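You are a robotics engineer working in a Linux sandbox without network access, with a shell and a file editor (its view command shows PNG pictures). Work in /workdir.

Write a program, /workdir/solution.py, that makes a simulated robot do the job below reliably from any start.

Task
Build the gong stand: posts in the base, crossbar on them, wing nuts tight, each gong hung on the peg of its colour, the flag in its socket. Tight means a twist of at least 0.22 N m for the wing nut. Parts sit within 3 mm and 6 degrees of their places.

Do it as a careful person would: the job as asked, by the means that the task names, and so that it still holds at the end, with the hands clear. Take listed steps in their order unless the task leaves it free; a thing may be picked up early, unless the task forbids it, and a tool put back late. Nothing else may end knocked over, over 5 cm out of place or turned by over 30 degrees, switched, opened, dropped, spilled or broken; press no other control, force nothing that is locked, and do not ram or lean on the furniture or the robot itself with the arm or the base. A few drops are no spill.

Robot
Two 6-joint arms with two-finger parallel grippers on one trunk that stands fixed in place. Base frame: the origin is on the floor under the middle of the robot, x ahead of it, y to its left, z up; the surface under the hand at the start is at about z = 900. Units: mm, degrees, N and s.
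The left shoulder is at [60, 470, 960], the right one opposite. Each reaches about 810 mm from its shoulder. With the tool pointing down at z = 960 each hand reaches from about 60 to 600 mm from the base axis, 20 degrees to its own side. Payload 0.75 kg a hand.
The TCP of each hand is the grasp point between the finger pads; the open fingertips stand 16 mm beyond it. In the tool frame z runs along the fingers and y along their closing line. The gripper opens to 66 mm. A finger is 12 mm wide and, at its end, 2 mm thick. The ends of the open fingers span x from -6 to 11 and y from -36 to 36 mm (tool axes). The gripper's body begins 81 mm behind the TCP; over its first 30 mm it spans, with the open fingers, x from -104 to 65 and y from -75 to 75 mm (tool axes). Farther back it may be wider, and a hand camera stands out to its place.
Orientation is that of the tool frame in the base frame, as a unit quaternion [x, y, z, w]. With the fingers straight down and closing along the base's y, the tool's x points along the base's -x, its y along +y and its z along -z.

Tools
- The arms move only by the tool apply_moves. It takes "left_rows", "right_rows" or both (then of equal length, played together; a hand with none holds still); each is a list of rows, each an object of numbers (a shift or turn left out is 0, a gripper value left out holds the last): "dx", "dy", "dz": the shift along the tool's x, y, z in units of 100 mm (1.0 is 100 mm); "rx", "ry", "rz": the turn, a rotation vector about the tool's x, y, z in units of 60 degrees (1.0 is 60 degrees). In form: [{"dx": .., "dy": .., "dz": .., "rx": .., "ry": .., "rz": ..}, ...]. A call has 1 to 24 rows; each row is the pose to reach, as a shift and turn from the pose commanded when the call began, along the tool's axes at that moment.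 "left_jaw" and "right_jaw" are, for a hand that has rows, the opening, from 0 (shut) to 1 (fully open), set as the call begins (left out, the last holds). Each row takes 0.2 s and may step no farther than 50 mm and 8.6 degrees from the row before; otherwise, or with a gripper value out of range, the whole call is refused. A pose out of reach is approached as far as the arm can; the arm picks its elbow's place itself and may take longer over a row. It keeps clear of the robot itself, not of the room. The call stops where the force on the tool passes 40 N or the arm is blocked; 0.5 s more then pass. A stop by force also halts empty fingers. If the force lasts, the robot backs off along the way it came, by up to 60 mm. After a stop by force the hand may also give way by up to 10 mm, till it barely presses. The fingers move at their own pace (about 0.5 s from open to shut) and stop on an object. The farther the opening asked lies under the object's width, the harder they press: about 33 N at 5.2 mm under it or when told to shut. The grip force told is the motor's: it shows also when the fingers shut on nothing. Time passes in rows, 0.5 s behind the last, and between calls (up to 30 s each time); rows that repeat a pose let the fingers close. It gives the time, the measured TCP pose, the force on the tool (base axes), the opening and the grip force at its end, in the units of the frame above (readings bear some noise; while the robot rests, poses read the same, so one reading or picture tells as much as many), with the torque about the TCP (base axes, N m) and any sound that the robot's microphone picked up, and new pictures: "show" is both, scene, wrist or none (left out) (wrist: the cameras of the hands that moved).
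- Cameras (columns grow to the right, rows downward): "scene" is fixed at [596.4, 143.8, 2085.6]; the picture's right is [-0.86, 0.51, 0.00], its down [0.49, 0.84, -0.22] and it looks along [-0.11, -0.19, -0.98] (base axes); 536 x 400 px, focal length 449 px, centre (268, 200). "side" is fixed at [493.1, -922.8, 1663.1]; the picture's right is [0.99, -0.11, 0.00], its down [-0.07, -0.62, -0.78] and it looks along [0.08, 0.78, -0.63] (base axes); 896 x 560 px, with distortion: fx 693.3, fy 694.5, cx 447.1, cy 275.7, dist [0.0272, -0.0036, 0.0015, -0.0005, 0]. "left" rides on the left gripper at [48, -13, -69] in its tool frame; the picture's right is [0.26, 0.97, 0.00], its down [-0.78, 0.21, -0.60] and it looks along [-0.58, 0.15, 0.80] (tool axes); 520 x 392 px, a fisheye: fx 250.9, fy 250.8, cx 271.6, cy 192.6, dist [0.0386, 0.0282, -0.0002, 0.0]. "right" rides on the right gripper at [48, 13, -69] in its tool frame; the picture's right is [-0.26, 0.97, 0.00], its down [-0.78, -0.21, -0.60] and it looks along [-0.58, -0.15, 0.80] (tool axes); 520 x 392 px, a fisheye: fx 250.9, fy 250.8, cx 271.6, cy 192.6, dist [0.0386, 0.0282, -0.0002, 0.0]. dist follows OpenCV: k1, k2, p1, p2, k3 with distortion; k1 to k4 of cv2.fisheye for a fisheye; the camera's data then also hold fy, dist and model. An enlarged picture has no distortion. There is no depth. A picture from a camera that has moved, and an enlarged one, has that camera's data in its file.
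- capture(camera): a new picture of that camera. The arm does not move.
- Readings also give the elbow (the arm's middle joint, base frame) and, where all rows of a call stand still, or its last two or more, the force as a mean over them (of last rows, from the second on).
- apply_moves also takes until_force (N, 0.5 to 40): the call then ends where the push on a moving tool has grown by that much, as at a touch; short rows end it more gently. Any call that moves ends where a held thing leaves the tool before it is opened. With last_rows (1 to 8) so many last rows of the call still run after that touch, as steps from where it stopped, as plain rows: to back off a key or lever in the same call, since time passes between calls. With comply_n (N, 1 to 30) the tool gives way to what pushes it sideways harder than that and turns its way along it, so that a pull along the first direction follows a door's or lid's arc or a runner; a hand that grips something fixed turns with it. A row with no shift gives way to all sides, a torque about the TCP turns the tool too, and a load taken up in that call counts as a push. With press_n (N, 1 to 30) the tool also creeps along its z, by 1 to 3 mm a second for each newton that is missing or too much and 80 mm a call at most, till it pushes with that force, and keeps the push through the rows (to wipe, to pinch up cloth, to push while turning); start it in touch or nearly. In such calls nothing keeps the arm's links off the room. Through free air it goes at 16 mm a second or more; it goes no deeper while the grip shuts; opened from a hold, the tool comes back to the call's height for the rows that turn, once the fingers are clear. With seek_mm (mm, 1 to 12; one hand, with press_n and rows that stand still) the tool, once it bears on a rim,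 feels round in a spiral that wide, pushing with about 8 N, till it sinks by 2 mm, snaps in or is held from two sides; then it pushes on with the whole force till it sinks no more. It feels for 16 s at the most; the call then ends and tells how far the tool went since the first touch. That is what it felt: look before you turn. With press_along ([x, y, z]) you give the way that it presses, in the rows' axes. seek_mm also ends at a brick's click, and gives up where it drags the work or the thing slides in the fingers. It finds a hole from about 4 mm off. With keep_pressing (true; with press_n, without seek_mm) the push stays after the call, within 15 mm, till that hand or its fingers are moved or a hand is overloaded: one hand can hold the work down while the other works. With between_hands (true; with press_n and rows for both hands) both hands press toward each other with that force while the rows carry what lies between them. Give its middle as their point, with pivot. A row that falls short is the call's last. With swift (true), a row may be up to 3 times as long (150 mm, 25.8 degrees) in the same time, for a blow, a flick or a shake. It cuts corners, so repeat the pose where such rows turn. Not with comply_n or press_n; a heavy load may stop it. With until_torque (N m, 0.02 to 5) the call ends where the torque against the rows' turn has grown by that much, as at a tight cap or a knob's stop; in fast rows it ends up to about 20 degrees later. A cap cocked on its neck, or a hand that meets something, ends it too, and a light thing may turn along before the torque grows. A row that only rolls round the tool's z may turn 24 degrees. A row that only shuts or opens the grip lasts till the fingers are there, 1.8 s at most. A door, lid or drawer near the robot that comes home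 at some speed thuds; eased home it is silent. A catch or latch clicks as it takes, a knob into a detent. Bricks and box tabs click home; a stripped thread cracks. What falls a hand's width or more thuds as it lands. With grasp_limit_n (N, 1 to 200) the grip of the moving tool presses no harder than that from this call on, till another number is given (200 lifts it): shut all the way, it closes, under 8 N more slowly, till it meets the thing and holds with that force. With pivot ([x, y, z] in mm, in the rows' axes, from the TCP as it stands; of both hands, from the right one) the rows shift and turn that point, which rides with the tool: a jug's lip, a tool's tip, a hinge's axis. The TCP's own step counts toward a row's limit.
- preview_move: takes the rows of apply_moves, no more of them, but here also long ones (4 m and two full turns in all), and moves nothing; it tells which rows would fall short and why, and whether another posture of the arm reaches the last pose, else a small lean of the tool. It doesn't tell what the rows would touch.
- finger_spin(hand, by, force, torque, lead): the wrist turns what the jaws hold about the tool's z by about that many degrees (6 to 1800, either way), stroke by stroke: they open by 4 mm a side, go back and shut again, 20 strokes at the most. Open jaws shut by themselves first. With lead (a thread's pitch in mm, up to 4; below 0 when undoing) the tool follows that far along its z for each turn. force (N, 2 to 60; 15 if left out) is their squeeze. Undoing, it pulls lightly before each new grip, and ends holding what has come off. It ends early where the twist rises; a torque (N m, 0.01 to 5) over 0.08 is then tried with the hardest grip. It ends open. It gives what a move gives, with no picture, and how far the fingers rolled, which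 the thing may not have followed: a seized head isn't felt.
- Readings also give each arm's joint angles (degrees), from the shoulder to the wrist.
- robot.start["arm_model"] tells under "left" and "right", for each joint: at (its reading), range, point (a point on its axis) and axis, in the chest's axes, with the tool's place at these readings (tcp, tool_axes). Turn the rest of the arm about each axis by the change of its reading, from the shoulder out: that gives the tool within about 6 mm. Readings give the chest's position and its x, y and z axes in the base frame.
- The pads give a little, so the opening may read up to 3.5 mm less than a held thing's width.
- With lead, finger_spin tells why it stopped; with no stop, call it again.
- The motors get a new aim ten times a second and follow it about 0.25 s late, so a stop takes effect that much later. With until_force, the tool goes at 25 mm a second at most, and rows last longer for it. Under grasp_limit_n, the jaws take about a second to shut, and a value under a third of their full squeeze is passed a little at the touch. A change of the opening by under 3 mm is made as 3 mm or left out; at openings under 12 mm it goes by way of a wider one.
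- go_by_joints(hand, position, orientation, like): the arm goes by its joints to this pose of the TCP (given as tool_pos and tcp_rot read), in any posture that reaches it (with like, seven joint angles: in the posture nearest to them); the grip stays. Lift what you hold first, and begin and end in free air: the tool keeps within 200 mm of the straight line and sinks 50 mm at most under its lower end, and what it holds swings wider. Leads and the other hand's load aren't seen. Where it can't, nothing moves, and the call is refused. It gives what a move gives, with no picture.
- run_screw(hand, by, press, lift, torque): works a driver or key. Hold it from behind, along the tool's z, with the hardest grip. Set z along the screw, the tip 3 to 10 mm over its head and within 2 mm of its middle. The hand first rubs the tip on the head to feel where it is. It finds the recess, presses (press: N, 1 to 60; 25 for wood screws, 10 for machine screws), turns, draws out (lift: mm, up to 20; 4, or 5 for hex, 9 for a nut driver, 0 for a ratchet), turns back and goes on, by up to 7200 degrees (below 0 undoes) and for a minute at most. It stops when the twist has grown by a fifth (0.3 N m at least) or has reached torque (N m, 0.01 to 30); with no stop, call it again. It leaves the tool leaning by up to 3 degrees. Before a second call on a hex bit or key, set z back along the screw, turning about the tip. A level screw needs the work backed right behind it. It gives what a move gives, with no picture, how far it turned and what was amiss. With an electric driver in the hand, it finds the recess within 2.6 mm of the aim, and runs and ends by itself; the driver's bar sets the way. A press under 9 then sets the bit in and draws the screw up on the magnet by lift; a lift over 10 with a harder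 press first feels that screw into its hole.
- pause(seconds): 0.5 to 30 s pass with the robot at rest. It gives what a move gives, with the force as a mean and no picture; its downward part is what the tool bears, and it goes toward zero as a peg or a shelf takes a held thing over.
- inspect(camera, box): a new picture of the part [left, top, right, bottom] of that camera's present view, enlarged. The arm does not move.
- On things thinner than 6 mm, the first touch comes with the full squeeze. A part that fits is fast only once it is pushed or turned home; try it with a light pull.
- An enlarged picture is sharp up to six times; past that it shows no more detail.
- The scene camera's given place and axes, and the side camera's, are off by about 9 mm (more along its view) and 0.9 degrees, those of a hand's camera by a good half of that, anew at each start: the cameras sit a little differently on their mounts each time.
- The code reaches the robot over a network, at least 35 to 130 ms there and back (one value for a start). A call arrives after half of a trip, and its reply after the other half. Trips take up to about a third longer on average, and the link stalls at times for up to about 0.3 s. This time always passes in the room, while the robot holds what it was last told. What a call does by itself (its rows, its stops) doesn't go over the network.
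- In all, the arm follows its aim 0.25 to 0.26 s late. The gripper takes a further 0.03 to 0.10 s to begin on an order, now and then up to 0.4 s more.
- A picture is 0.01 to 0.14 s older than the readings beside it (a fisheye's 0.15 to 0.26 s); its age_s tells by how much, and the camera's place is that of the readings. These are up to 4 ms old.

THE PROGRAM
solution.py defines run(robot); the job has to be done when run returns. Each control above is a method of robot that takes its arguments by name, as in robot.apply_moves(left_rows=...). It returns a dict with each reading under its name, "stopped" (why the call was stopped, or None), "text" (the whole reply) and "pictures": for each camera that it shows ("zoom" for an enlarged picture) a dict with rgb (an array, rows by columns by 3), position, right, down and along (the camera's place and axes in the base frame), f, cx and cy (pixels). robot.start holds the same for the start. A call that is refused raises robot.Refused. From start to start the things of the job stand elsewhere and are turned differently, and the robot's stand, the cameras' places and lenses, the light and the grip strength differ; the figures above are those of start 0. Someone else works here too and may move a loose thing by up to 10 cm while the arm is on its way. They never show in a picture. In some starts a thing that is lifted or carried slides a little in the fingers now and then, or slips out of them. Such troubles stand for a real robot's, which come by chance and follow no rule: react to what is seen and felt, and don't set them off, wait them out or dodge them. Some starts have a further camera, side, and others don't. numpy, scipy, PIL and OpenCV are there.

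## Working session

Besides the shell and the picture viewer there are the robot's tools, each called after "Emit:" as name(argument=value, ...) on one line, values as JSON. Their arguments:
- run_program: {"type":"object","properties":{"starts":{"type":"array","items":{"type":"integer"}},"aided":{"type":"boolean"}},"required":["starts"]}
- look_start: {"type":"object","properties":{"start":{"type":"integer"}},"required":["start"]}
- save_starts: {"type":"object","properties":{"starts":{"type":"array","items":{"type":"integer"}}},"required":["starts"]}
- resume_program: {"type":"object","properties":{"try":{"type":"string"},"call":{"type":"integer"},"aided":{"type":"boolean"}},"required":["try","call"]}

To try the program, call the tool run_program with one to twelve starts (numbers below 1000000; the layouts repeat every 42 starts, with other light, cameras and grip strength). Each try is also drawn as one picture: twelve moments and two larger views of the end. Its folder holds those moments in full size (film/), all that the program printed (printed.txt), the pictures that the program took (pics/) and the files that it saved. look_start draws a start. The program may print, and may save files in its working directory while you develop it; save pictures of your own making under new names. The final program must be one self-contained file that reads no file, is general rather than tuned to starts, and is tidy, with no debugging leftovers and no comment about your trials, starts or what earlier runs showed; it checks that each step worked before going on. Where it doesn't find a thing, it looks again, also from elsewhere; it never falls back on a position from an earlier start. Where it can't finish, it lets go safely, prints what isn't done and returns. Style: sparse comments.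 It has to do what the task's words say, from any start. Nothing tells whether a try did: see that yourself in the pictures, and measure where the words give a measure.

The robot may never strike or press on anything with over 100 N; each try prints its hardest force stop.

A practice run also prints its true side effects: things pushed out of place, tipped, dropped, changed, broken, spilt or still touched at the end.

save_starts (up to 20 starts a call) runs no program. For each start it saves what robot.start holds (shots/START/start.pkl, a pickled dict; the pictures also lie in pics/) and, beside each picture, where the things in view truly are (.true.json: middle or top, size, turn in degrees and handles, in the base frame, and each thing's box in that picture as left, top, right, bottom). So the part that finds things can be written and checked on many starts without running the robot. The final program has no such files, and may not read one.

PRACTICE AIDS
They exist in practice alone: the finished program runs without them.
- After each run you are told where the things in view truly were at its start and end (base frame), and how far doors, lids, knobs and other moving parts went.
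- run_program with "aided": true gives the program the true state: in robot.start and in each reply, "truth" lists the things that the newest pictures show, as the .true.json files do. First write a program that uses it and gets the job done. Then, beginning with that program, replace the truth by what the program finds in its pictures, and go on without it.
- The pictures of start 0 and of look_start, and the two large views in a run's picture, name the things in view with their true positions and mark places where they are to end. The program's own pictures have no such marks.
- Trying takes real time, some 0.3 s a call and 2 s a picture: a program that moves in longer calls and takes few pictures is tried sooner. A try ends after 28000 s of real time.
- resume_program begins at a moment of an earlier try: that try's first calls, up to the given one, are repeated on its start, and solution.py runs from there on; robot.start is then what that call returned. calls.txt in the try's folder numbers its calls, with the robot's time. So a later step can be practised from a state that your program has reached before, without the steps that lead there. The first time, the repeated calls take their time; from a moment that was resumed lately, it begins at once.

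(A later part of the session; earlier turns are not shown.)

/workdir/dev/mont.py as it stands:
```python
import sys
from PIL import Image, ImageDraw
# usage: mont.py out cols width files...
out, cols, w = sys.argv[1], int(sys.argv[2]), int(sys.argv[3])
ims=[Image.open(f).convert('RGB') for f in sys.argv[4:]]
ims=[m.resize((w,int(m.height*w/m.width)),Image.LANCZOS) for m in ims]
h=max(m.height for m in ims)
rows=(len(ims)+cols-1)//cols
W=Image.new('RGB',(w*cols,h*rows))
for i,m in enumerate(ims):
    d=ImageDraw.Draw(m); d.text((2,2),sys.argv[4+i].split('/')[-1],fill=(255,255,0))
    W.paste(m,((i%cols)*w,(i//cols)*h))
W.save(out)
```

Emit:
run_program(starts=[84,92,94,95,96,97,98,99])

```text
start 84: the program ran to its end; ended at 1553 s after 923 calls; force stops 0; side effects: none; picture: runs/040_start84/film.png
truly, at the start (base frame, mm): gong stand base middle [459.0, -84.0, 917.0], turned -94.0 degrees; square post middle [431.0, -331.0, 974.0], turned -71.0 degrees; square post middle [447.0, -378.0, 974.0], turned -71.0 degrees; white gong middle [376.0, 212.0, 942.0], turned -69.0 degrees; yellow gong middle [467.0, 184.0, 940.0], turned -69.0 degrees; orange gong middle [426.0, 293.0, 938.0], turned -69.0 degrees; red gong middle [355.0, 266.0, 936.0], turned -69.0 degrees; green gong middle [447.0, 238.0, 935.0], turned -69.0 degrees; blue gong middle [396.0, 157.0, 933.0], turned -69.0 degrees; crossbar middle [347.0, -89.0, 914.0], turned -81.0 degrees; wind flag middle [469.0, -441.0, 942.0], turned -71.0 degrees; wing nut middle [362.0, -395.0, 908.0], turned -79.0 degrees; wing nut middle [331.0, -284.0, 908.0], turned 41.0 degrees; slotted gong holder middle [411.0, 225.0, 908.0], turned -69.0 degrees; rifle scope middle [625.0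, 42.0, 929.0], turned -88.0 degrees; post holder middle [447.0, -378.0, 912.0], turned -71.0 degrees
truly, at the end (base frame, mm): gong stand base middle [438.0, -82.0, 917.0], turned -87.0 degrees; square post middle [430.0, 53.0, 977.0], turned 91.0 degrees; square post middle [446.0, -217.0, 977.0], turned 1.0 degrees; white gong middle [407.0, 19.0, 1003.0], turned -87.0 degrees; yellow gong middle [409.0, -28.0, 1005.0], turned -86.0 degrees; orange gong middle [413.0, -71.0, 1007.0], turned -87.0 degrees; red gong middle [413.0, -111.0, 1009.0], turned 93.0 degrees; green gong middle [417.0, -149.0, 1011.0], turned 93.0 degrees; blue gong middle [419.0, -185.0, 1012.0], turned -87.0 degrees; crossbar middle [424.0, -82.0, 1034.0], turned -87.0 degrees; wind flag middle [438.0, -96.0, 1071.0], turned -87.0 degrees; wing nut middle [445.0, -217.0, 1045.0], turned 168.0 degrees; wing nut middle [429.0, 53.0, 1045.0], turned 89.0 degrees; post holder middle [447.0, -378.0, 912.0], turned -71.0 degrees; empty rifle magazine middle [575.0, 585.0, 927.0], turned -78.0 degrees; hex key middle [575.0, 480.0, 902.0], turned -70.0 degrees
truly, parts that move: kitchen scale tare button slides from 0 (shut) to 2 (open) mm: -0 at the start, -0 to -0 on the way, -0 at the end
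The gong stand is built.
troubles [] sim 1553.0
calls 923 real 1773

start 92: the program ran to its end; ended at 1608 s after 912 calls; force stops 0; side effects: none; picture: runs/040_start92/film.png
truly, at the start (base frame, mm): gong stand base middle [424.0, -53.0, 917.0], turned -88.0 degrees; square post middle [412.0, -309.0, 974.0], turned -88.0 degrees; square post middle [413.0, -359.0, 974.0], turned -88.0 degrees; white gong middle [338.0, 289.0, 942.0], turned -110.0 degrees; yellow gong middle [390.0, 209.0, 940.0], turned -110.0 degrees; orange gong middle [429.0, 318.0, 938.0], turned -110.0 degrees; red gong middle [357.0, 344.0, 936.0], turned -110.0 degrees; green gong middle [409.0, 263.0, 935.0], turned -110.0 degrees; blue gong middle [318.0, 234.0, 933.0], turned -110.0 degrees; crossbar middle [299.0, -90.0, 914.0], turned 77.0 degrees; wind flag middle [416.0, -426.0, 942.0], turned -88.0 degrees; wing nut middle [277.0, -283.0, 908.0], turned -66.0 degrees; wing nut middle [481.0, -297.0, 908.0], turned -46.0 degrees; slotted gong holder middle [374.0, 276.0, 908.0], turned -110.0 degrees; wax tin lid middle [525.0, -170.0, 919.0], turned -90.0 degrees; paste wax tin middle [525.0, -170.0, 910.0], turned -90.0 degrees
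truly, at the end (base frame, mm): gong stand base middle [424.0, -53.0, 917.0], turned -88.0 degrees; square post middle [418.0, 82.0, 977.0], turned 0.0 degrees; square post middle [429.0, -188.0, 977.0], turned -91.0 degrees; white gong middle [394.0, 48.0, 1003.0], turned -88.0 degrees; yellow gong middle [395.0, 1.0, 1005.0], turned -88.0 degrees; orange gong middle [397.0, -42.0, 1007.0], turned -88.0 degrees; red gong middle [400.0, -82.0, 1009.0], turned 92.0 degrees; green gong middle [401.0, -120.0, 1011.0], turned -88.0 degrees; blue gong middle [402.0, -157.0, 1012.0], turned -88.0 degrees; crossbar middle [410.0, -53.0, 1034.0], turned -88.0 degrees; wind flag middle [423.0, -70.0, 1070.0], turned -88.0 degrees; wing nut middle [418.0, 82.0, 1045.0], turned 91.0 degrees; wing nut middle [429.0, -188.0, 1045.0], turned 150.0 degrees; post holder middle [412.0, -360.0, 912.0], turned -88.0 degrees; empty rifle magazine middle [525.0, 635.0, 927.0], turned -78.0 degrees; hex key middle [525.0, 530.0, 902.0], turned -70.0 degrees
The gong stand is built.
troubles [] sim 1607.9
calls 912 real 1826

start 94: the program ran to its end; ended at 1681 s after 943 calls; force stops 0; side effects: none; picture: runs/040_start94/film.png
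truly, at the start (base frame, mm): gong stand base middle [390.0, -102.0, 917.0], turned -87.0 degrees; square post middle [378.0, -315.0, 974.0], turned -91.0 degrees; square post middle [377.0, -365.0, 974.0], turned -91.0 degrees; white gong middle [342.0, 191.0, 942.0], turned -92.0 degrees; yellow gong middle [416.0, 131.0, 940.0], turned -92.0 degrees; orange gong middle [419.0, 247.0, 938.0], turned -92.0 degrees; red gong middle [343.0, 249.0, 936.0], turned -92.0 degrees; green gong middle [418.0, 189.0, 935.0], turned -92.0 degrees; blue gong middle [340.0, 133.0, 933.0], turned -92.0 degrees; crossbar middle [273.0, -101.0, 914.0], turned -87.0 degrees; wind flag middle [376.0, -431.0, 942.0], turned -91.0 degrees; wing nut middle [314.0, -421.0, 908.0], turned 101.0 degrees; wing nut middle [322.0, -310.0, 908.0], turned -101.0 degrees; slotted gong holder middle [380.0, 190.0, 908.0], turned -92.0 degrees; post holder middle [377.0, -365.0, 912.0], turned -91.0 degrees; wax tin lid middle [525.0, -220.0, 919.0], turned -90.0 degrees
truly, at the end (base frame, mm): gong stand base middle [390.0, -102.0, 917.0], turned -87.0 degrees; square post middle [382.0, 33.0, 977.0], turned -89.0 degrees; square post middle [397.0, -237.0, 977.0], turned 0.0 degrees; white gong middle [357.0, -1.0, 1003.0], turned -88.0 degrees; yellow gong middle [360.0, -48.0, 1005.0], turned -86.0 degrees; orange gong middle [365.0, -91.0, 1007.0], turned -86.0 degrees; red gong middle [367.0, -131.0, 1009.0], turned 93.0 degrees; green gong middle [368.0, -169.0, 1011.0], turned -87.0 degrees; blue gong middle [371.0, -206.0, 1012.0], turned 93.0 degrees; crossbar middle [377.0, -102.0, 1034.0], turned -86.0 degrees; wind flag middle [390.0, -119.0, 1070.0], turned -86.0 degrees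; wing nut middle [397.0, -237.0, 1045.0], turned 141.0 degrees; wing nut middle [382.0, 33.0, 1045.0], turned 74.0 degrees; post holder middle [376.0, -366.0, 912.0], turned -92.0 degrees; empty rifle magazine middle [525.0, 585.0, 927.0], turned -78.0 degrees; hex key middle [525.0, 480.0, 902.0], turned -70.0 degrees
The gong stand is built.
troubles [('Lost the blue gong is not where it was thoug', 1)] sim 1681.1
calls 943 real 1925

start 95: the program ran to its end; ended at 1577 s after 942 calls; force stops 0; side effects: none; picture: runs/040_start95/film.png
truly, at the start (base frame, mm): gong stand base middle [473.0, 51.0, 917.0], turned -87.0 degrees; square post middle [456.0, -145.0, 974.0], turned -84.0 degrees; square post middle [461.0, -195.0, 974.0], turned -84.0 degrees; white gong middle [383.0, 320.0, 942.0], turned -63.0 degrees; yellow gong middle [477.0, 302.0, 940.0], turned -63.0 degrees; orange gong middle [425.0, 406.0, 938.0], turned -63.0 degrees; red gong middle [357.0, 371.0, 936.0], turned -63.0 degrees; green gong middle [451.0, 354.0, 935.0], turned -63.0 degrees; blue gong middle [410.0, 268.0, 933.0], turned -63.0 degrees; crossbar middle [352.0, 60.0, 914.0], turned -90.0 degrees; wind flag middle [468.0, -261.0, 942.0], turned -84.0 degrees; wing nut middle [474.0, -330.0, 908.0], turned -21.0 degrees; wing nut middle [390.0, -179.0, 908.0], turned 3.0 degrees; slotted gong holder middle [417.0, 337.0, 908.0], turned -63.0 degrees; post holder middle [461.0, -195.0, 912.0], turned -84.0 degrees; wax tin lid middle [575.0, -70.0, 919.0], turned -90.0 degrees
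truly, at the end (base frame, mm): gong stand base middle [462.0, 48.0, 917.0], turned -93.0 degrees; square post middle [468.0, 183.0, 977.0], turned -5.0 degrees; square post middle [455.0, -87.0, 977.0], turned 176.0 degrees; white gong middle [441.0, 152.0, 1003.0], turned -93.0 degrees; yellow gong middle [440.0, 105.0, 1005.0], turned 88.0 degrees; orange gong middle [437.0, 62.0, 1007.0], turned -92.0 degrees; red gong middle [436.0, 22.0, 1009.0], turned -92.0 degrees; green gong middle [435.0, -16.0, 1011.0], turned -92.0 degrees; blue gong middle [434.0, -53.0, 1012.0], turned -92.0 degrees; crossbar middle [449.0, 49.0, 1034.0], turned -92.0 degrees; wind flag middle [461.0, 31.0, 1070.0], turned -90.0 degrees; wing nut middle [455.0, -86.0, 1045.0], turned 64.0 degrees; wing nut middle [467.0, 183.0, 1045.0], turned 112.0 degrees; slotted gong holder middle [417.0, 337.0, 908.0], turned -63.0 degrees; hex key middle [575.0, 630.0, 902.0], turned -70.0 degrees; empty rifle magazine middle [575.0, 735.0, 927.0], turned -78.0 degrees
truly, parts that move: top store unit drawer slides from 0 (shut) to 475 (open) mm: 0 at the start, 0 to 0 on the way, 0 at the end
The gong stand is built.
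troubles [('Lost the wing nut is not where it was though', 1)] sim 1576.5
calls 942 real 1819

start 96: the program ran to its end; ended at 2906 s after 1190 calls; force stops 0; side effects: gong nut1 on the floor; picture: runs/040_start96/film.png
truly, at the start (base frame, mm): gong stand base middle [443.0, 14.0, 917.0], turned -89.0 degrees; square post middle [379.0, -250.0, 974.0], turned -96.0 degrees; square post middle [374.0, -300.0, 974.0], turned -96.0 degrees; white gong middle [374.0, 294.0, 942.0], turned -98.0 degrees; yellow gong middle [441.0, 226.0, 940.0], turned -98.0 degrees; orange gong middle [457.0, 341.0, 938.0], turned -98.0 degrees; red gong middle [382.0, 352.0, 936.0], turned -98.0 degrees; green gong middle [449.0, 283.0, 935.0], turned -98.0 degrees; blue gong middle [365.0, 237.0, 933.0], turned -98.0 degrees; crossbar middle [337.0, 19.0, 914.0], turned -85.0 degrees; wind flag middle [367.0, -366.0, 942.0], turned -96.0 degrees; wing nut middle [288.0, -226.0, 908.0], turned -85.0 degrees; wing nut middle [513.0, -188.0, 908.0], turned 15.0 degrees; slotted gong holder middle [411.0, 289.0, 908.0], turned -98.0 degrees; post holder middle [374.0, -300.0, 912.0], turned -96.0 degrees; wax tin lid middle [575.0, -120.0, 919.0], turned -90.0 degrees
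truly, at the end (base frame, mm): gong stand base middle [443.0, 14.0, 917.0], turned -89.0 degrees; square post middle [440.0, 149.0, 977.0], turned 91.0 degrees; square post middle [446.0, -121.0, 977.0], turned -89.0 degrees; white gong middle [374.0, 294.0, 942.0], turned -98.0 degrees; yellow gong middle [441.0, 226.0, 940.0], turned -98.0 degrees; orange gong middle [457.0, 341.0, 938.0], turned -98.0 degrees; red gong middle [382.0, 352.0, 936.0], turned -98.0 degrees; green gong middle [449.0, 283.0, 935.0], turned -98.0 degrees; blue gong middle [365.0, 237.0, 933.0], turned -98.0 degrees; crossbar middle [429.0, 14.0, 1034.0], turned -89.0 degrees; wind flag middle [367.0, -366.0, 942.0], turned -96.0 degrees; wing nut middle [446.0, -121.0, 1051.0], turned 168.0 degrees; wing nut middle [-822.0, -1464.0, 8.0], turned 69.0 degrees; post holder middle [374.0, -300.0, 912.0], turned -96.0 degrees; hex key middle [575.0, 580.0, 902.0], turned -70.0 degrees; slotted gong holder middle [411.0, 289.0, 908.0], turned -98.0 degrees
truly, parts that move: top store unit drawer slides from 0 (shut) to 475 (open) mm: 0 at the start, 0 to 0 on the way, 0 at the end; kitchen scale tare button slides from 0 (shut) to 2 (open) mm: -0 at the start, -0 to -0 on the way, -0 at the end
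Gave up: the wing nut is nowhere to be seen.
Not done: a wing nut on its stud, a wing nut tight, a wing nut tight, the blue gong on its peg, the white gong on its peg, the red gong on its peg, the yellow gong on its peg, the green gong on its peg, the orange gong on its peg, the flag in its socket.
troubles [('Slipped the wing nut slipped from the right ', 2), ('Trouble the wing nut is nowhere to be seen l', 7)] sim 2906.4
calls 1190 real 3032

start 97: the program ran to its end; ended at 1877 s after 1091 calls; force stops 0; side effects: none; picture: runs/040_start97/film.png
truly, at the start (base frame, mm): gong stand base middle [454.0, -89.0, 917.0], turned -90.0 degrees; square post middle [388.0, -352.0, 974.0], turned -87.0 degrees; square post middle [391.0, -401.0, 974.0], turned -87.0 degrees; white gong middle [381.0, 174.0, 942.0], turned -84.0 degrees; yellow gong middle [463.0, 125.0, 940.0], turned -84.0 degrees; orange gong middle [450.0, 240.0, 938.0], turned -84.0 degrees; red gong middle [375.0, 232.0, 936.0], turned -84.0 degrees; green gong middle [456.0, 182.0, 935.0], turned -84.0 degrees; blue gong middle [387.0, 117.0, 933.0], turned -84.0 degrees; crossbar middle [348.0, -86.0, 914.0], turned -96.0 degrees; wind flag middle [395.0, -468.0, 942.0], turned -87.0 degrees; wing nut middle [301.0, -288.0, 908.0], turned -111.0 degrees; wing nut middle [464.0, -303.0, 908.0], turned -116.0 degrees; slotted gong holder middle [419.0, 178.0, 908.0], turned -84.0 degrees; post holder middle [391.0, -401.0, 912.0], turned -87.0 degrees; wax tin lid middle [575.0, -220.0, 919.0], turned -90.0 degrees
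truly, at the end (base frame, mm): gong stand base middle [432.0, -88.0, 917.0], turned -81.0 degrees; square post middle [412.0, 46.0, 977.0], turned 6.0 degrees; square post middle [452.0, -221.0, 977.0], turned 96.0 degrees; white gong middle [391.0, 9.0, 1003.0], turned -81.0 degrees; yellow gong middle [397.0, -38.0, 1005.0], turned -81.0 degrees; orange gong middle [406.0, -80.0, 1007.0], turned 98.0 degrees; red gong middle [411.0, -119.0, 1009.0], turned 98.0 degrees; green gong middle [417.0, -157.0, 1011.0], turned 98.0 degrees; blue gong middle [422.0, -193.0, 1012.0], turned -81.0 degrees; crossbar middle [418.0, -90.0, 1034.0], turned -81.0 degrees; wind flag middle [433.0, -105.0, 1070.0], turned -81.0 degrees; wing nut middle [411.0, 46.0, 1045.0], turned 81.0 degrees; wing nut middle [452.0, -221.0, 1045.0], turned -9.0 degrees; post holder middle [392.0, -402.0, 912.0], turned -87.0 degrees; empty rifle magazine middle [575.0, 585.0, 927.0], turned -78.0 degrees; hex key middle [575.0, 480.0, 902.0], turned -70.0 degrees
truly, parts that move: top store unit drawer slides from 0 (shut) to 475 (open) mm: 0 at the start, 0 to 0 on the way, 0 at the end; cleaner start key slides from 0 (shut) to 3 (open) mm: -0 at the start, -0 to -0 on the way, -0 at the end
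The gong stand is built.
troubles [('Slipped the wing nut slipped from the right ', 1), ('Lost the wing nut is not where it was though', 1)] sim 1877.3
calls 1091 real 2115

start 98: the program ran to its end; ended at 1720 s after 1024 calls; force stops 0; side effects: none; picture: runs/040_start98/film.png
truly, at the start (base frame, mm): gong stand base middle [563.0, 13.0, 917.0], turned -90.0 degrees; square post middle [530.0, -212.0, 974.0], turned -80.0 degrees; square post middle [539.0, -262.0, 974.0], turned -80.0 degrees; white gong middle [470.0, 316.0, 942.0], turned -98.0 degrees; yellow gong middle [538.0, 249.0, 940.0], turned -98.0 degrees; orange gong middle [553.0, 364.0, 938.0], turned -98.0 degrees; red gong middle [478.0, 374.0, 936.0], turned -98.0 degrees; green gong middle [545.0, 306.0, 935.0], turned -98.0 degrees; blue gong middle [462.0, 259.0, 933.0], turned -98.0 degrees; crossbar middle [448.0, 30.0, 914.0], turned 77.0 degrees; wind flag middle [550.0, -327.0, 942.0], turned -80.0 degrees; wing nut middle [625.0, -390.0, 908.0], turned 161.0 degrees; wing nut middle [430.0, -355.0, 908.0], turned -162.0 degrees; slotted gong holder middle [508.0, 311.0, 908.0], turned -98.0 degrees
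truly, at the end (base frame, mm): gong stand base middle [497.0, 4.0, 917.0], turned -91.0 degrees; square post middle [498.0, 139.0, 977.0], turned 87.0 degrees; square post middle [496.0, -131.0, 977.0], turned 177.0 degrees; white gong middle [472.0, 107.0, 1003.0], turned -91.0 degrees; yellow gong middle [472.0, 60.0, 1005.0], turned -90.0 degrees; orange gong middle [472.0, 17.0, 1007.0], turned -91.0 degrees; red gong middle [473.0, -24.0, 1009.0], turned -90.0 degrees; green gong middle [472.0, -61.0, 1011.0], turned 90.0 degrees; blue gong middle [472.0, -98.0, 1012.0], turned 89.0 degrees; crossbar middle [484.0, 5.0, 1034.0], turned -90.0 degrees; wind flag middle [497.0, -12.0, 1071.0], turned -90.0 degrees; wing nut middle [496.0, -131.0, 1045.0], turned 91.0 degrees; wing nut middle [498.0, 139.0, 1045.0], turned 69.0 degrees; slotted gong holder middle [507.0, 311.0, 908.0], turned -98.0 degrees; hex key middle [675.0, 580.0, 902.0], turned -70.0 degrees
truly, parts that move: top store unit drawer slides from 0 (shut) to 475 (open) mm: 0 at the start, 0 to 0 on the way, 0 at the end
The gong stand is built.
troubles [] sim 1719.8
calls 1024 real 1908

start 99: the program ran to its end; ended at 1592 s after 952 calls; force stops 0; side effects: none; picture: runs/040_start99/film.png
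truly, at the start (base frame, mm): gong stand base middle [454.0, -10.0, 917.0], turned -92.0 degrees; square post middle [435.0, -242.0, 974.0], turned -95.0 degrees; square post middle [431.0, -292.0, 974.0], turned -95.0 degrees; white gong middle [387.0, 340.0, 942.0], turned -110.0 degrees; yellow gong middle [440.0, 260.0, 940.0], turned -110.0 degrees; orange gong middle [478.0, 369.0, 938.0], turned -110.0 degrees; red gong middle [407.0, 395.0, 936.0], turned -110.0 degrees; green gong middle [459.0, 315.0, 935.0], turned -110.0 degrees; blue gong middle [368.0, 286.0, 933.0], turned -110.0 degrees; crossbar middle [352.0, 10.0, 914.0], turned -90.0 degrees; wind flag middle [425.0, -358.0, 942.0], turned -95.0 degrees; wing nut middle [302.0, -38.0, 908.0], turned 90.0 degrees; wing nut middle [328.0, -187.0, 908.0], turned -75.0 degrees; slotted gong holder middle [423.0, 328.0, 908.0], turned -110.0 degrees; post holder middle [431.0, -292.0, 912.0], turned -95.0 degrees; rifle scope middle [625.0, 142.0, 929.0], turned -88.0 degrees
truly, at the end (base frame, mm): gong stand base middle [453.0, -10.0, 917.0], turned -92.0 degrees; square post middle [459.0, 125.0, 977.0], turned -5.0 degrees; square post middle [448.0, -145.0, 977.0], turned -95.0 degrees; white gong middle [433.0, 94.0, 1003.0], turned -92.0 degrees; yellow gong middle [430.0, 46.0, 1005.0], turned -92.0 degrees; orange gong middle [430.0, 4.0, 1007.0], turned -92.0 degrees; red gong middle [427.0, -36.0, 1009.0], turned -92.0 degrees; green gong middle [426.0, -74.0, 1011.0], turned 87.0 degrees; blue gong middle [425.0, -111.0, 1012.0], turned -93.0 degrees; crossbar middle [441.0, -9.0, 1034.0], turned -92.0 degrees; wind flag middle [452.0, -25.0, 1071.0], turned -93.0 degrees; wing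 nut middle [459.0, 125.0, 1045.0], turned 100.0 degrees; wing nut middle [448.0, -145.0, 1045.0], turned 154.0 degrees; slotted gong holder middle [421.0, 329.0, 908.0], turned -110.0 degrees; hex key middle [575.0, 580.0, 902.0], turned -70.0 degrees; post holder middle [432.0, -294.0, 912.0], turned -94.0 degrees
truly, parts that move: kitchen scale tare button slides from 0 (shut) to 2 (open) mm: -0 at the start, -0 to -0 on the way, -0 at the end; top store unit drawer slides from 0 (shut) to 475 (open) mm: 0 at the start, 0 to 0 on the way, 0 at the end
The gong stand is built.
troubles [] sim 1591.7
calls 952 real 1768
```

```bash
cd /workdir; grep -v -E "  fit |seat " runs/040_start96/log.txt | sed -n '/STEP 3/,$p' | cut -c1-230 | head -50; for s in 94 95 97; do grep -B6 -A1 TROUBLE runs/040_start$s/log.txt | cut -c1-200; echo; done
```

```text
[245 390/456] STEP 3 a wing nut on its stud
[245 390/470] plan 13.6s wing nut ('right', 62.7, array([ 0. , -1. , -0.3]), array([-4., 13., 16.])) ('right', 53.9, array([ 0. , -1. , -0.3]), array([-4., 13., 16.]))
[261 425/495] closed right wing nut 11.9 23.0
[266 427/505] TROUBLE Slipped the wing nut slipped from the right hand check_held<pick<bring<fetch<start_nut<attempt 
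[266 427/505] STEP 3 a wing nut on its stud
[275 458/572] shed 67.5s right None
[294 476/593] spots scene wing nut [ 359. -146.  920.] [[361.0, -141.0, 912.0], [383.0, -218.0, 912.0], [385.0, -248.0, 934.0], [346.0, -322.0, 911.0]]
[299 491/606] HUNT 0.60 5s [ 361. -141.  912.] [ 356. -139.  907.] [-0.2 -1.  -0. ]
[302 502/613] second_look 6.8s  wing nut True [ 356. -139.  907.]
[302 502/613] locate 31.1s  wing nut  None [ 357. -139.  908.]
[302 502/613] refind 40.9s  wing nut None [ 357. -139.  908.]
[302 502/623] plan 10.5s wing nut ('right', 23.3, array([-0.2, -0.9, -0.3]), array([ 2., 11., 16.])) ('right', 16.6, array([-0.2, -0.9, -0.3]), array([ 2., 11., 16.]))
[314 528/640] closed right wing nut 33.7 35
[316 530/650] plan 7.0s wing nut ('right', 0.0, array([-0.2, -0.9, -0.3]), array([ 2., 11., 16.])) ('right', 4.1, array([-0.2, -0.9, -0.3]), array([ 2., 11., 16.]))
[317 530/658] STOP apply_moves stopped in row 17 (right hand): the held thing left the tool; the commanded pose is now the measured one
[317 540/658] TROUBLE Slipped the wing nut slipped from the right hand review<send<_send2<_send4<play<follow<travel<go<enter<start_nut<attempt 
[317 540/658] STEP 3 a wing nut on its stud
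[319 543/660] shed 2.3s right None
[325 556/671] second_look 5.6s  wing nut False [ 444.  150. 1048.]
[325 556/671] is_at 6.2s  wing nut post  False [ 375.  -41. 1019.] [444. 150. 977.]
[340 556/681] spots scene wing nut [ 375.  -41. 1019.] [[375.0, -41.0, 912.0], [385.0, -248.0, 934.0], [382.0, -218.0, 912.0], [380.0, -297.0, 934.0]]
[345 573/694] HUNT 0.21 4s [375. -41. 912.] [402. -16. 916.] [-0.9  0.4  0.1]
[349 584/706] HUNT 0.17 4s [ 385. -248.  934.] [ 366. -232.  944.] [0.9 0.4 0.3]
[353 595/716] HUNT 0.01 3s [ 382. -218.  912.] [ 365. -233.  910.] [-0.4  0.4  0.8]
[358 608/729] HUNT 0.17 4s [ 380. -297.  934.] [ 363. -283.  960.] [-1.  -0.2  0.2]
[361 618/737] spots right wing nut [ 375.  -41. 1019.] []
[363 621/742] spots right wing nut [ 375.  -41. 1019.] [[540.0, -122.0, 910.0], [624.0, -22.0, 909.0], [468.0, -12.0, 917.0], [407.0, -54.0, 911.0]]
[368 637/757] HUNT 0.21 4s [ 540. -122.  910.] [ 538. -134.  915.] [0.6 0.8 0.2]
[373 654/773] HUNT 0.26 4s [624. -22. 909.] [626. -31. 920.] [ 0.4 -0.5  0.7]
[375 661/779] spots right wing nut [ 375.  -41. 1019.] []
[377 667/785] spots left wing nut [ 375.  -41. 1019.] [[417.0, -6.0, 917.0], [471.0, -19.0, 916.0], [614.0, -171.0, 907.0], [559.0, -87.0, 908.0]]
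[383 684/800] HUNT -0.03 4s [417.  -6. 917.] [414.  -6. 904.] [0.8 0.6 0. ]
[388 697/814] HUNT 0.15 5s [471. -19. 916.] [472.  -9. 920.] [-0.9  0.3  0.4]
[390 705/821] spots left wing nut [ 375.  -41. 1019.] [[391.0, 27.0, 911.0], [591.0, 111.0, 910.0], [551.0, -94.0, 908.0], [424.0, -32.0, 917.0]]
[396 720/835] HUNT 0.04 4s [391.  27. 911.] [414.  32. 909.] [-0.8 -0.5 -0. ]
[401 737/853] HUNT 0.29 5s [591. 111. 910.] [600. 117. 920.] [-0.9 -0.4  0.1]
[403 745/859] spots right wing nut [ 375.  -41. 1019.] [[760.0, -112.0, 906.0], [574.0, -169.0, 909.0], [554.0, -205.0, 909.0], [345.0, -324.0, 912.0]]
[407 758/874] HUNT 0.29 5s [ 760. -112.  906.] [ 746. -117.  913.] [-0.3 -0.9 -0.2]
[412 777/894] HUNT 0.14 3s [ 574. -169.  909.] [ 549. -144.  928.] [ 0.8  0.2 -0.6]
[414 785/900] spots right wing nut [ 375.  -41. 1019.] []
[416 788/903] spots left wing nut [ 375.  -41. 1019.] [[432.0, 448.0, 912.0]]
[421 800/915] HUNT 0.05 5s [432. 448. 912.] [409. 459. 932.] [-1.  -0.2 -0.2]
[423 810/923] spots left wing nut [ 375.  -41. 1019.] [[668.0, 159.0, 909.0], [635.0, 187.0, 909.0], [640.0, 381.0, 910.0], [639.0, 218.0, 909.0]]
[427 819/934] HUNT 0.33 4s [668. 159. 909.] [641. 159. 929.] [ 0.4 -0.7 -0.6]
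[431 834/948] HUNT 0.32 4s [635. 187. 909.] [645. 200. 930.] [0.8 0.5 0.1]
[431 834/948] TROUBLE Trouble the wing nut is nowhere to be seen locate<refind<attempt 
[431 834/948] STEP 4 a wing nut on its stud
[431 834/954] plan 5.8s wing nut ('right', 5.5, array([ 0., -1., -0.]), array([ 0., 10., 14.])) ('right', 2.9, array([ 0., -1., -0.]), array([ 0., 10., 14.]))
[439 857/969] closed right wing nut 34.3 35
[441 859/977] plan 5.8s wing nut ('right', 0.0, array([-0., -1.,  0.]), array([ 0.,  9., 14.])) ('right', 2.7, array([-0., -1.,  0.]), array([ 0.,  9., 14.]))
[570 1023/1198] pull_tight 6 0.52 16.4 [-0.7   2.5   5.4  -0.16  0.23  0.52]
[573 1026/1202]   fit right crossbar q 0.59 sup 53 [ 0.   1.6  0.7  0.  -1.9  0. ] sd [1.7 1.6 1.4 1.1 2.5 1.1]
[574 1026/1202]   fit right wing_nut q 0.66 sup 57 [-0.4 -0.5  1.  -0.5 -1.2 -5.6] sd [ 1.4  1.4  1.3  1.8  1.8 14.8]
[574 1026/1203] CHECKPOINT 7 call 574 rss 570
[574 1026/1203] STEP 7 the blue gong on its peg
[574 1026/1204] plan 1.6s blue gong ('left', 2.8, array([ 0. ,  0.3, -1. ]), array([ 0., -7., 59.])) ('right', 4.6, array([ 0., -1., -0.]), array([ 0., 11., 16.]))
[577 1034/1209] TROUBLE Lost the blue gong is not where it was thought to be reach_for<pick<bring<fetch<hang_gong<attempt 
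[577 1034/1209] STEP 7 the blue gong on its peg

[622 1073/1258]   fit right wing_nut q 0.32 sup 24 [ 0.2 -0.3 -1.5  0.8  0.8  3.1] sd [ 1.2  1.2  1.2  1.8  1.8 14.7]
[622 1073/1258]   fit right wing_nut q 0.35 sup 22 [-0.1 -0.6 -0.8  0.3  0.6  3.3] sd [ 1.2  1.2  1.2  1.8  1.8 14.7]
[622 1073/1258]   fit right wing_nut q 0.32 sup 23 [ 1.1  0.1 -2.7  0.7 -0.5  9. ] sd [ 3.1  3.1  3.1  4.3  4.3 15.2]
[622 1073/1258]   fit right wing_nut q 0.37 sup 22 [ 0.6 -0.3 -2.   2.3  0.9 15. ] sd [ 3.1  3.1  3.1  4.3  4.3 15.2]
[622 1073/1258]   fit right wing_nut q 0.35 sup 23 [ 2.6  1.1 -5.2  1.8 -2.1 10.9] sd [ 6.   6.   6.   8.1  8.1 16.7]
[622 1073/1258]   fit right wing_nut q 0.46 sup 24 [ 2.6  1.3 -5.9 -3.9 -5.9 14.6] sd [ 6.   6.   6.   8.1  8.1 16.7]
[622 1073/1258] TROUBLE Lost the wing nut is not where it was thought to be see<tighten<attempt 
[622 1073/1258] STEP 6 a wing nut tight

[274 482/558]   fit right wing_nut q 0.79 sup 69 [-1.  -0.2 -1.8 -1.1  0.3 -0.4] sd [2.1 2.1 2.2 4.1 3.7 3.3]
[276 483/560]   fit right wing_nut q 0.77 sup 67 [ 0.  -0.3 -0.9 -0.4  0.1 -0.1] sd [1.1 1.1 1.2 2.1 1.7 1.3]
[278 487/562] closed right wing nut 34.6 35
[280 489/565]   fit right wing_nut q 0.79 sup 68 [-0.4  0.5 -0.3 -2.5  0.5  0.5] sd [2.  1.4 2.4 2.9 4.  2.3]
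[280 489/570] plan 5.6s wing nut ('right', 0.0, array([-0. , -1. ,  0.3]), array([ 0., 11., 19.])) ('right', 18.7, array([-0. , -1. ,  0.3]), array([ 0., 11., 19.]))
[281 489/576] STOP apply_moves stopped in row 7 (right hand): the held thing left the tool; the commanded pose is now the measured one
[281 494/576] TROUBLE Slipped the wing nut slipped from the right hand review<send<_send2<_send4<play<follow<travel<go<enter<start_nut<attempt 
[281 494/576] STEP 4 a wing nut on its stud
--
[315 560/647] plan 4.0s wing nut
[315 560/651] plan 3.4s wing nut
[315 560/653] plan 2.3s wing nut
[315 560/656] plan 2.4s wing nut
[315 560/656] RAKE wing nut [ 549. -409.  907.]
[320 591/679]   fit right wing_nut q 0.73 sup 49 [-0.3  0.7  0.3 -0.1  1.1 -0.8] sd [1.3 1.4 1.3 1.5 1.4 1.4]
[325 599/686] TROUBLE Lost the wing nut is not where it was thought to be bring<fetch<start_nut<attempt 
[325 599/686] STEP 4 a wing nut on its stud
```

```bash
cd /workdir; sed -n '/STEP 3/,$p' runs/040_start96/log.txt | head -42 | cut -c1-170; awk '$1+0>=310 && $1+0<=319' runs/040_start96/moves.txt | cut -c1-140; cd runs/040_start96; ls f02[4-6]*.jpg f031*.jpg | tr '\n' ' '
```

```text
[245 390/456] STEP 3 a wing nut on its stud
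[245 390/470] plan 13.6s wing nut ('right', 62.7, array([ 0. , -1. , -0.3]), array([-4., 13., 16.])) ('right', 53.9, array([ 0. , -1. , -0.3]), array([-4., 13., 16.]))
[252 416/486]   fit right wing_nut q 0.71 sup 63 [-0.3 -0.1 -0.8  1.9 -0.1  0.4] sd [2.1 2.1 2.2 4.2 5.1 3.3]
[256 419/489]   fit right wing_nut q 0.72 sup 63 [-0.5  0.9 -0.3 -1.8 -1.6  0.4] sd [1.1 1.1 1.3 1.7 2.2 1.4]
[261 425/495] closed right wing nut 11.9 23.0
[263 427/501]   fit right wing_nut q 0.21 sup 7 [-1.2 -2.   0.5 -0.4 -2.1 -1.3] sd [2.2 1.4 2.3 2.5 4.2 2.5]
[263 427/501]   fit right wing_nut q 0.27 sup 9 [-1.5 -0.9  0.3 -0.1  0.5  0. ] sd [2.2 1.4 2.3 2.5 4.2 2.5]
[264 427/502]   fit right wing_nut q 0.36 sup 11 [-4.  -1.3 -8.4 -1.4  4.2 -0.7] sd [ 5.3  2.4  5.5  3.7 10.   4.2]
[264 427/502]   fit right wing_nut q 0.36 sup 9 [-4.  -0.7 -8.4 -2.7  7.5  1.4] sd [ 5.3  2.4  5.5  3.7 10.   4.2]
[265 427/504]   fit right wing_nut q 0.29 sup 9 [ -7.6   1.3 -15.6  -1.5   1.8  -0.7] sd [10.9  4.7 11.3  6.7 20.6  7.9]
[265 427/504]   fit right wing_nut q 0.36 sup 8 [ -6.7   0.5 -13.9  -3.5   9.4  -1.7] sd [10.9  4.7 11.3  6.7 20.6  7.9]
[266 427/505] TROUBLE Slipped the wing nut slipped from the right hand check_held<pick<bring<fetch<start_nut<attempt 
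[266 427/505] STEP 3 a wing nut on its stud
[275 458/572] shed 67.5s right None
[294 476/593] spots scene wing nut [ 359. -146.  920.] [[361.0, -141.0, 912.0], [383.0, -218.0, 912.0], [385.0, -248.0, 934.0], [346.0, -322.0, 911.0]]
[299 491/606] HUNT 0.60 5s [ 361. -141.  912.] [ 356. -139.  907.] [-0.2 -1.  -0. ]
[299 491/606]   fit right wing_nut q 0.66 sup 56 [-0.3  0.2  0.6  2.2 -0.4  1.4] sd [2.1 2.1 2.1 3.8 3.8 3.8]
[302 502/613]   fit right wing_nut q 0.69 sup 59 [ 1.2  0.2  1.1 -2.5 -0.3 -0.1] sd [1.9 1.6 1.9 2.3 2.2 1.7]
[302 502/613] second_look 6.8s  wing nut True [ 356. -139.  907.]
[302 502/613] locate 31.1s  wing nut  None [ 357. -139.  908.]
[302 502/613] refind 40.9s  wing nut None [ 357. -139.  908.]
[302 502/623] plan 10.5s wing nut ('right', 23.3, array([-0.2, -0.9, -0.3]), array([ 2., 11., 16.])) ('right', 16.6, array([-0.2, -0.9, -0.3]), array([ 2., 11., 16.]))
[306 519/634]   fit right wing_nut q 0.76 sup 66 [ 0.8 -0.5 -1.3  0.7 -1.9  0. ] sd [2.2 2.2 2.1 3.2 3.2 3.1]
[308 521/636]   fit right wing_nut q 0.76 sup 66 [ 0.6  0.4 -1.1  0.7 -1.2  0.1] sd [1.1 1.1 1.2 1.4 1.4 1.2]
[314 528/640] closed right wing nut 33.7 35
[316 530/643]   fit right wing_nut q 0.81 sup 69 [ 2.4  2.1  0.4 -0.9 -2.2 -3.5] sd [1.6 1.9 2.2 3.7 3.1 2.3]
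[316 530/650] plan 7.0s wing nut ('right', 0.0, array([-0.2, -0.9, -0.3]), array([ 2., 11., 16.])) ('right', 4.1, array([-0.2, -0.9, -0.3]), array([ 2., 11., 16.]))
[317 530/658] STOP apply_moves stopped in row 17 (right hand): the held thing left the tool; the commanded pose is now the measured one
[317 540/658] TROUBLE Slipped the wing nut slipped from the right hand review<send<_send2<_send4<play<follow<travel<go<enter<start_nut<attempt 
[317 540/658] STEP 3 a wing nut on its stud
[319 543/660] shed 2.3s right None
[322 551/665]   fit scene base q 0.75 sup 220 [0.7 0.1 0.9 0.3 0.4 0.1] sd [1.3 1.1 1.2 1.  1.  1.1]
[325 556/670]   fit left wing_nut q 0.26 sup 21 [ -8.3  -0.6  -3.4   0.7  -8.2 -13.9] sd [ 3.5  3.   2.9  3.9  4.  20.9]
[325 556/670]   fit left wing_nut q 0.26 sup 18 [-8.2 -2.  -2.   2.6 -3.1  2.9] sd [ 3.5  3.   2.9  3.9  4.  20.9]
[325 556/671]   fit left wing_nut q 0.26 sup 21 [ -8.1  -1.1  -3.9   1.2  -8.2 -14. ] sd [ 4.5  4.1  4.   5.5  5.6 21.2]
[325 556/671]   fit left wing_nut q 0.26 sup 18 [-8.1 -2.1 -2.2  3.8 -3.4  3. ] sd [ 4.5  4.1  4.   5.5  5.6 21.2]
[325 556/671]   fit left wing_nut q 0.27 sup 22 [ -6.2  12.3 -11.1   9.3  -5.5 -11. ] sd [ 6.9  6.6  6.6  8.9  8.9 22.3]
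[325 556/671]   fit left wing_nut q 0.32 sup 24 [ -5.9  10.9 -12.5   9.1  -3.7 -11.3] sd [ 6.9  6.6  6.6  8.9  8.9 22.3]
[325 556/671] second_look 5.6s  wing nut False [ 444.  150. 1048.]
[325 556/671] is_at 6.2s  wing nut post  False [ 375.  -41. 1019.] [444. 150. 977.]
[340 556/681] spots scene wing nut [ 375.  -41. 1019.] [[375.0, -41.0, 912.0], [385.0, -248.0, 934.0], [382.0, -218.0, 912.0], [380.0, -297.0, 934.0]]
[345 573/694] HUNT 0.21 4s [375. -41. 912.] [402. -16. 916.] [-0.9  0.4  0.1]
310 -1 49.645 21.625 94.355 -4.121 48.007 -3.77 49.46 21.678 94.666 -4.246 48.168 -3.763 -1.3 -2.3 5.7 0.04 0.14 0.06 0.63 1.0 0.68 -0.1 -0.
311 -1 49.526 21.727 94.22 -3.961 48.009 -3.795 49.46 21.669 94.657 -4.245 48.186 -3.765 -1.3 -2.4 5.3 0.06 0.11 0.06 0.27 1.0 0.36 0.8 -0.9
312 -1 49.407 21.833 94.112 -3.873 47.999 -3.816 49.303 21.662 94.7 -3.758 48.113 -3.936 -2.2 -2.9 3.6 0.03 0.09 0.07 -0.1 1.0 0.11 1.0 -1.0
313 -1 49.63 21.943 93.879 -4.256 48.064 -3.546 49.318 21.883 94.308 -3.828 48.691 -4.005 -3.6 -4.5 6.5 0.06 0.15 0.08 0.59 1.0 -0.44 -1.0 -
314 -1 49.63 21.943 93.879 -4.256 48.064 -3.546 49.69 21.928 94.38 -4.265 47.957 -3.774 -1.1 -0.5 4.5 -0.03 0.11 0.02 0.59 1.0 -0.44 -1.0 -0
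315 -1 49.868 18.307 89.891 -4.391 53.986 -3.81 49.642 19.927 90.962 -4.228 54.081 -3.798 0.2 0.4 -1.6 0.02 0.0 -0.05 0.36 -1.0 -1.0 -0.34 1
318 -1 68.696 31.98 63.498 -44.372 71.824 -33.389 68.696 33.087 64.132 -44.078 71.856 -33.389 -0.6 0.5 0.0 -0.06 -0.03 -0.01 -1.0 1.0 -1.0 -
319 -1 71.238 29.518 61.764 -43.838 75.878 -33.994 70.976 31.422 63.025 -43.841 75.899 -33.59 0.1 -0.1 -1.0 0.06 -0.04 -0.01 1.0 -1.0 -1.0 1
f0241_left_crossbar.jpg f0242_scene_crossbar.jpg f0243_left_crossbar.jpg f0243_left_post.jpg f0244_scene_crossbar.jpg f0244_scene_post.jpg f0245_right_crossbar.jpg f0245_right_post.jpg f0252_right_wing_nut.jpg f0256_right_wing_nut.jpg f0263_right_wing_nut.jpg f0264_right_wing_nut.jpg f0265_right_wing_nut.jpg f0316_right_wing_nut.jpg 
```

```bash
cd /workdir; cat src/s45_kinds.py; grep -h -E "TROUBLE Slipped" runs/03[3-9]_start*/log.txt runs/040*/log.txt | sed -E 's/^\[[^]]*\] TROUBLE Slipped the //; s/<attempt//g; s/_send2<_send4<//' | cut -c1-110 | sort | uniq -c
```

```text
# ---------------------------------------------------------------- kinds of things and their grips

Grip = collections.namedtuple("Grip", "T width cost yields skims", defaults=(0.0, 5.0, False))
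PLAY = 12


def grips_about(point, closing, ahead, width, leans, cost=0.0, depth=11.0, yields=5.0):
    """Tool poses that pinch a point, from the way ahead leaned about the closing line."""
    grips = []
    for lean, flip in itertools.product(leans, (1, -1)):
        R = frame(rot(closing, lean) @ ahead, flip * closing)
        grips.append(Grip(pose(point - R @ (4.5, 0, depth), R), width, cost, yields))
    return grips


def skimming_grips(point, closing, down, width, beyond, cost):
    """Grips for a thing that lies flat: the fingertips go only so far beyond the point."""
    grips = []
    for lean in range(-45, 46, 15):
        corner = np.abs(rot(Z, lean)[0]) @ (2, 4.9, 0)
        grips += grips_about(point + (beyond - corner) * down, closing, down, width, [lean], cost + abs(lean) / 5, 14)
    return [grip._replace(skims=True) for grip in grips]


class Kind:
    """Its looks, its room, its grips and the ways it can rest, each as a turn about its x axis."""

    def __init__(self, shape, boxes, grips=(), rests=(0,), paint="odd", rolls=False, colours=("white",)):
        self.shape, self.boxes, self.paint, self.rolls, self.colours = shape, boxes, paint, rolls, colours
        self.points = skin(boxes, 6 if max(half.max() for _, half in boxes) < 80 else 10)
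        self.cloud = Cloud(self.points, 0)
        self.centre = (self.points.min(0) + self.points.max(0)) / 2
        self.grips = [g for g in grips if hand_cloud(round(g.width + 6)).gaps(g.T, boxes)[0] > 0
                      and hand_cloud(round(g.width + PLAY)).gaps(backed(g.T, 52), boxes)[0] > 13]
        self.size, self.volume = norm(np.ptp(self.points, axis=0)), sum(8e-6 * half.prod() for _, half in boxes)
        turned = [pose(-R @ self.centre, R) for R in turns(0, np.array(rests))]
        self.rests = [shifted(T, -Z * at(T, self.points)[:, 2].min()) for T in turned]

    def apart(self, points, W):
        """How far points lie outside the thing in a pose."""
        return np.min([box_distance(at(inv(W @ T), points), half) for T, half in self.boxes], 0).max()


def post_kind():
    grips = []
    for closing in (X, Y):
        for z, cost in ((45, 4), (65, 0), (85, 1), (102, 3)):
            grips += grips_about(z * Z, closing, -Z, 16, range(-135, 136, 15), cost, 9)
        for z, side in itertools.product((65, 90), (1, -1)):
            grips += skimming_grips(z * Z, closing, side * np.cross(Z, closing), 16, 6.5, 10)
    return Kind(post_shape(), [box((-8, 8), (-8, 8), (0, 112)), box((-3, 3), (-3, 3), (112, 138))], grips,
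                (90, 0))


def bar_kind():
    boxes, grips = [box((-150, 150), (-9, 9), (0, 14)), box((-8, 8), (-8, 8), (14, 27.5))], []
    for x in PEGS:
        boxes += [box((x - 6.5, x + 6.5), (-20, -9), (.5, 13.5)), box((x - 4, x + 4), (-35, -20), (3, 11))]
    for x in (8, -33.5, 47):
        grips += grips_about(np.array([x, 0, 7.5]), Y, -Z, 18, range(-40, 41, 10), abs(x) / 4, 12.5)
        grips += grips_about(np.array([x, 0, 5.8]), Y, -Z, 18, range(-20, 21, 10), abs(x) / 4 - 8, 12.5)
    for x in (-33.5, 19, 47):
        for ahead in (Y, -Y):
            grips += grips_about(np.array([x, 0, 7]), Z, ahead, 14, range(-45, 46, 15), abs(x) / 8, 10)
    return Kind(bar_shape(), boxes, grips, (0, -90))


def nut_kind():
    boxes = [box((-8.5, 8.5), (-8.5, 8.5), (0, 12)), box((-17.5, 17.5), (-2, 2), (6, 22.5))]
    grips = [grip for roll, depth in itertools.product((0, -12, 12, -24, 24), (10, 13)) for grip in
             grips_about(18 * Z, rot(Z, roll) @ X, -Z, 35, range(-150, 151, 15), abs(roll) + 4 * (depth - 10), depth)]
    for ahead, roll, skew_ in itertools.product((Y, -Y), (0, -18, 18), (0, -18, 18)):
        R, cost = rot(X, roll) @ rot(Y, skew_), 30 + abs(roll) + abs(skew_)
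        grips += grips_about(11.5 * Z, R @ Z, R @ ahead, 23 + abs(skew_) / 3, range(-45, 46, 15), cost, 13.5, 19)
    for roll in (0, -20, 20):
        grips += grips_about(7 * Z, rot(Z, roll) @ Y, -Z, 17, range(-135, 136, 15), 12 + abs(roll), 12)
    grips += skimming_grips(18 * Z, X, rot(X, 60) @ Z, 35, 2.8, 20)
    return Kind(nut_shape(), boxes, grips, (90, 0, 180, 120), rolls=True)


def gong_kind(colour):
    w = GONG_WIDTH[colour]
    top = w + 33
    boxes = [box((-w / 2, w / 2), (-2, 2), (0, w)), box((-10, 10), (-2, 2), (w, top))]
    across = [*range(-135, -44, 15), *range(45, 136, 15)]
    grips = (grips_about((top - 7) * Z, X, -Z, 20, range(-90, 91, 15), 0)
             + grips_about((w + 8) * Z, X, -Z, 20, across, 1)
             + grips_about((top - 12) * Z, X, -Z, 20, across, 30, 15)
             + grips_about(w / 2 * Z, X, -Z, w, across, 1))
    for down in (Y, -Y):
        grips += skimming_grips(.6 * w * Z, X, down, w, 1.1, 40) + skimming_grips((w + 9) * Z, X, down, 20, 1.1, 43)
    for z, cost in ((w / 2, 40), (w + 3, 43), (top - 6, 43)):
        grips += grips_about(z * Z, Y, -Z, 4, range(0, 360, 15), cost, 11, 3)
    return Kind(gong_shape(colour), boxes, grips, (90,), colours=(colour,))


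def flag_kind():
    boxes = [box((-6, 6), (-6, 6), (0, 44)), box((-2, 2), (-2, 2), (44, 75)), box((2, 20), (-1, 1), (50, 75)),
             box((20, 36), (-1, 1), (56, 68))]
    grips = []
    for turn in range(0, 180, 15):
        grips += grips_about(32 * Z, rot(Z, turn) @ X, -Z, 12, range(-105, 106, 15))
    for turn in (-9, 0, 9, 171, 180, 189):
        grips += skimming_grips(30 * Z, rot(Z, turn) @ X, rot(Z, turn) @ Y, 12, 4, 10)
    return Kind(flag_shape(), boxes, grips, (90, -90), rolls=True, colours=("white", "red"))


def base_kind():
    boxes = [box((-150, 150), (-40, 40), (0, 8))] + [box((x - 14, x + 14), (-14, 14), (8, 34)) for x in (-SPAN, SPAN)]
    return Kind(base_shape(), boxes, paint="dark")


def holder_kind(sx, sy, sz):
    return Kind(holder_shape(sx, sy, sz), [box((-sx / 2, sx / 2), (-sy / 2, sy / 2), (0, sz))], paint="wood")


Place = collections.namedtuple("Place", "parent T tips within")


class Thing(Frame):
    def __init__(self, beliefs, name, kind):
        super().__init__(beliefs, pose(R=rot(Z, -90)), 6 * [0])
        self.name, self.kind, self.found, self.mounted = name, kind, False, False
        self.home, self.place, self.fumbled = None, None, 0

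    @property
    def centre(self):
        return at(self.W, self.kind.centre)

    @property
    def boxes(self):
        return placed_boxes(self.kind.boxes, self.W)

    def in_place(self):
        parent, T, tips, within = self.place
        return np.linalg.norm(at(self.W, tips) - at(parent.W @ T, tips), axis=1).max() < within
      1 blue gong slipped from the right hand review<send<play<follow<travel<go<enter<hang_gong 
      1 blue gong slipped from the right hand review<send<play<line<pick<bring<fetch<hang_gong 
      1 crossbar slipped from the right hand check_held<enter<lay_bar 
      2 crossbar slipped from the right hand review<send<play<follow<travel<go<pass_to<bring<lay_bar 
      2 crossbar slipped from the right hand review<send<play<line<pick<bring<lay_bar 
      1 orange gong slipped from the left hand review<send<play<follow<travel<go<enter<hang_gong 
      1 orange gong slipped from the left hand review<send<play<follow<travel<go<pass_to<bring<fetch<hang_gong 
      1 post slipped from the left hand review<send<play<follow<travel<go<enter<set_post 
      2 post slipped from the right hand review<send<play<follow<travel<go<pass_to<bring<fetch<set_post 
      1 red gong slipped from the left hand review<send<play<follow<travel<go<enter<hang_gong 
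      1 red gong slipped from the left hand review<send<play<follow<travel<go<pass_to<bring<fetch<hang_gong 
      2 white gong slipped from the left hand review<send<play<line<pick<bring<fetch<hang_gong 
      1 wing nut slipped from the left hand review<send<play<follow<travel<go<enter<start_nut 
      1 wing nut slipped from the left hand review<send<play<follow<travel<go<shed 
      2 wing nut slipped from the right hand check_held<pick<bring<fetch<start_nut 
      2 wing nut slipped from the right hand review<send<play<follow<travel<go<enter<start_nut 
      1 wing nut slipped from the right hand review<send<play<follow<travel<go<shed 
      1 wing nut slipped from the right hand review<send<play<line<enter<start_nut 
      1 wing nut slipped from the right hand review<send<play<line<probe<start_nut 
      1 yellow gong slipped from the left hand review<send<play<follow<travel<go<enter<hang_gong 
```

```bash
cd /workdir/runs/040_start96; export PYTHONPATH=.:$PYTHONPATH; python3 ../../dev/mont.py /tmp/a.jpg 3 480 f0252_right_wing_nut.jpg f0256_right_wing_nut.jpg f0263_right_wing_nut.jpg f0306_right_wing_nut.jpg f0308_right_wing_nut.jpg f0316_right_wing_nut.jpg; ls -la /tmp/a.jpg
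```

```text
-rw-r--r-- 1 agent agent 97623 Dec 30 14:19 /tmp/a.jpg
```

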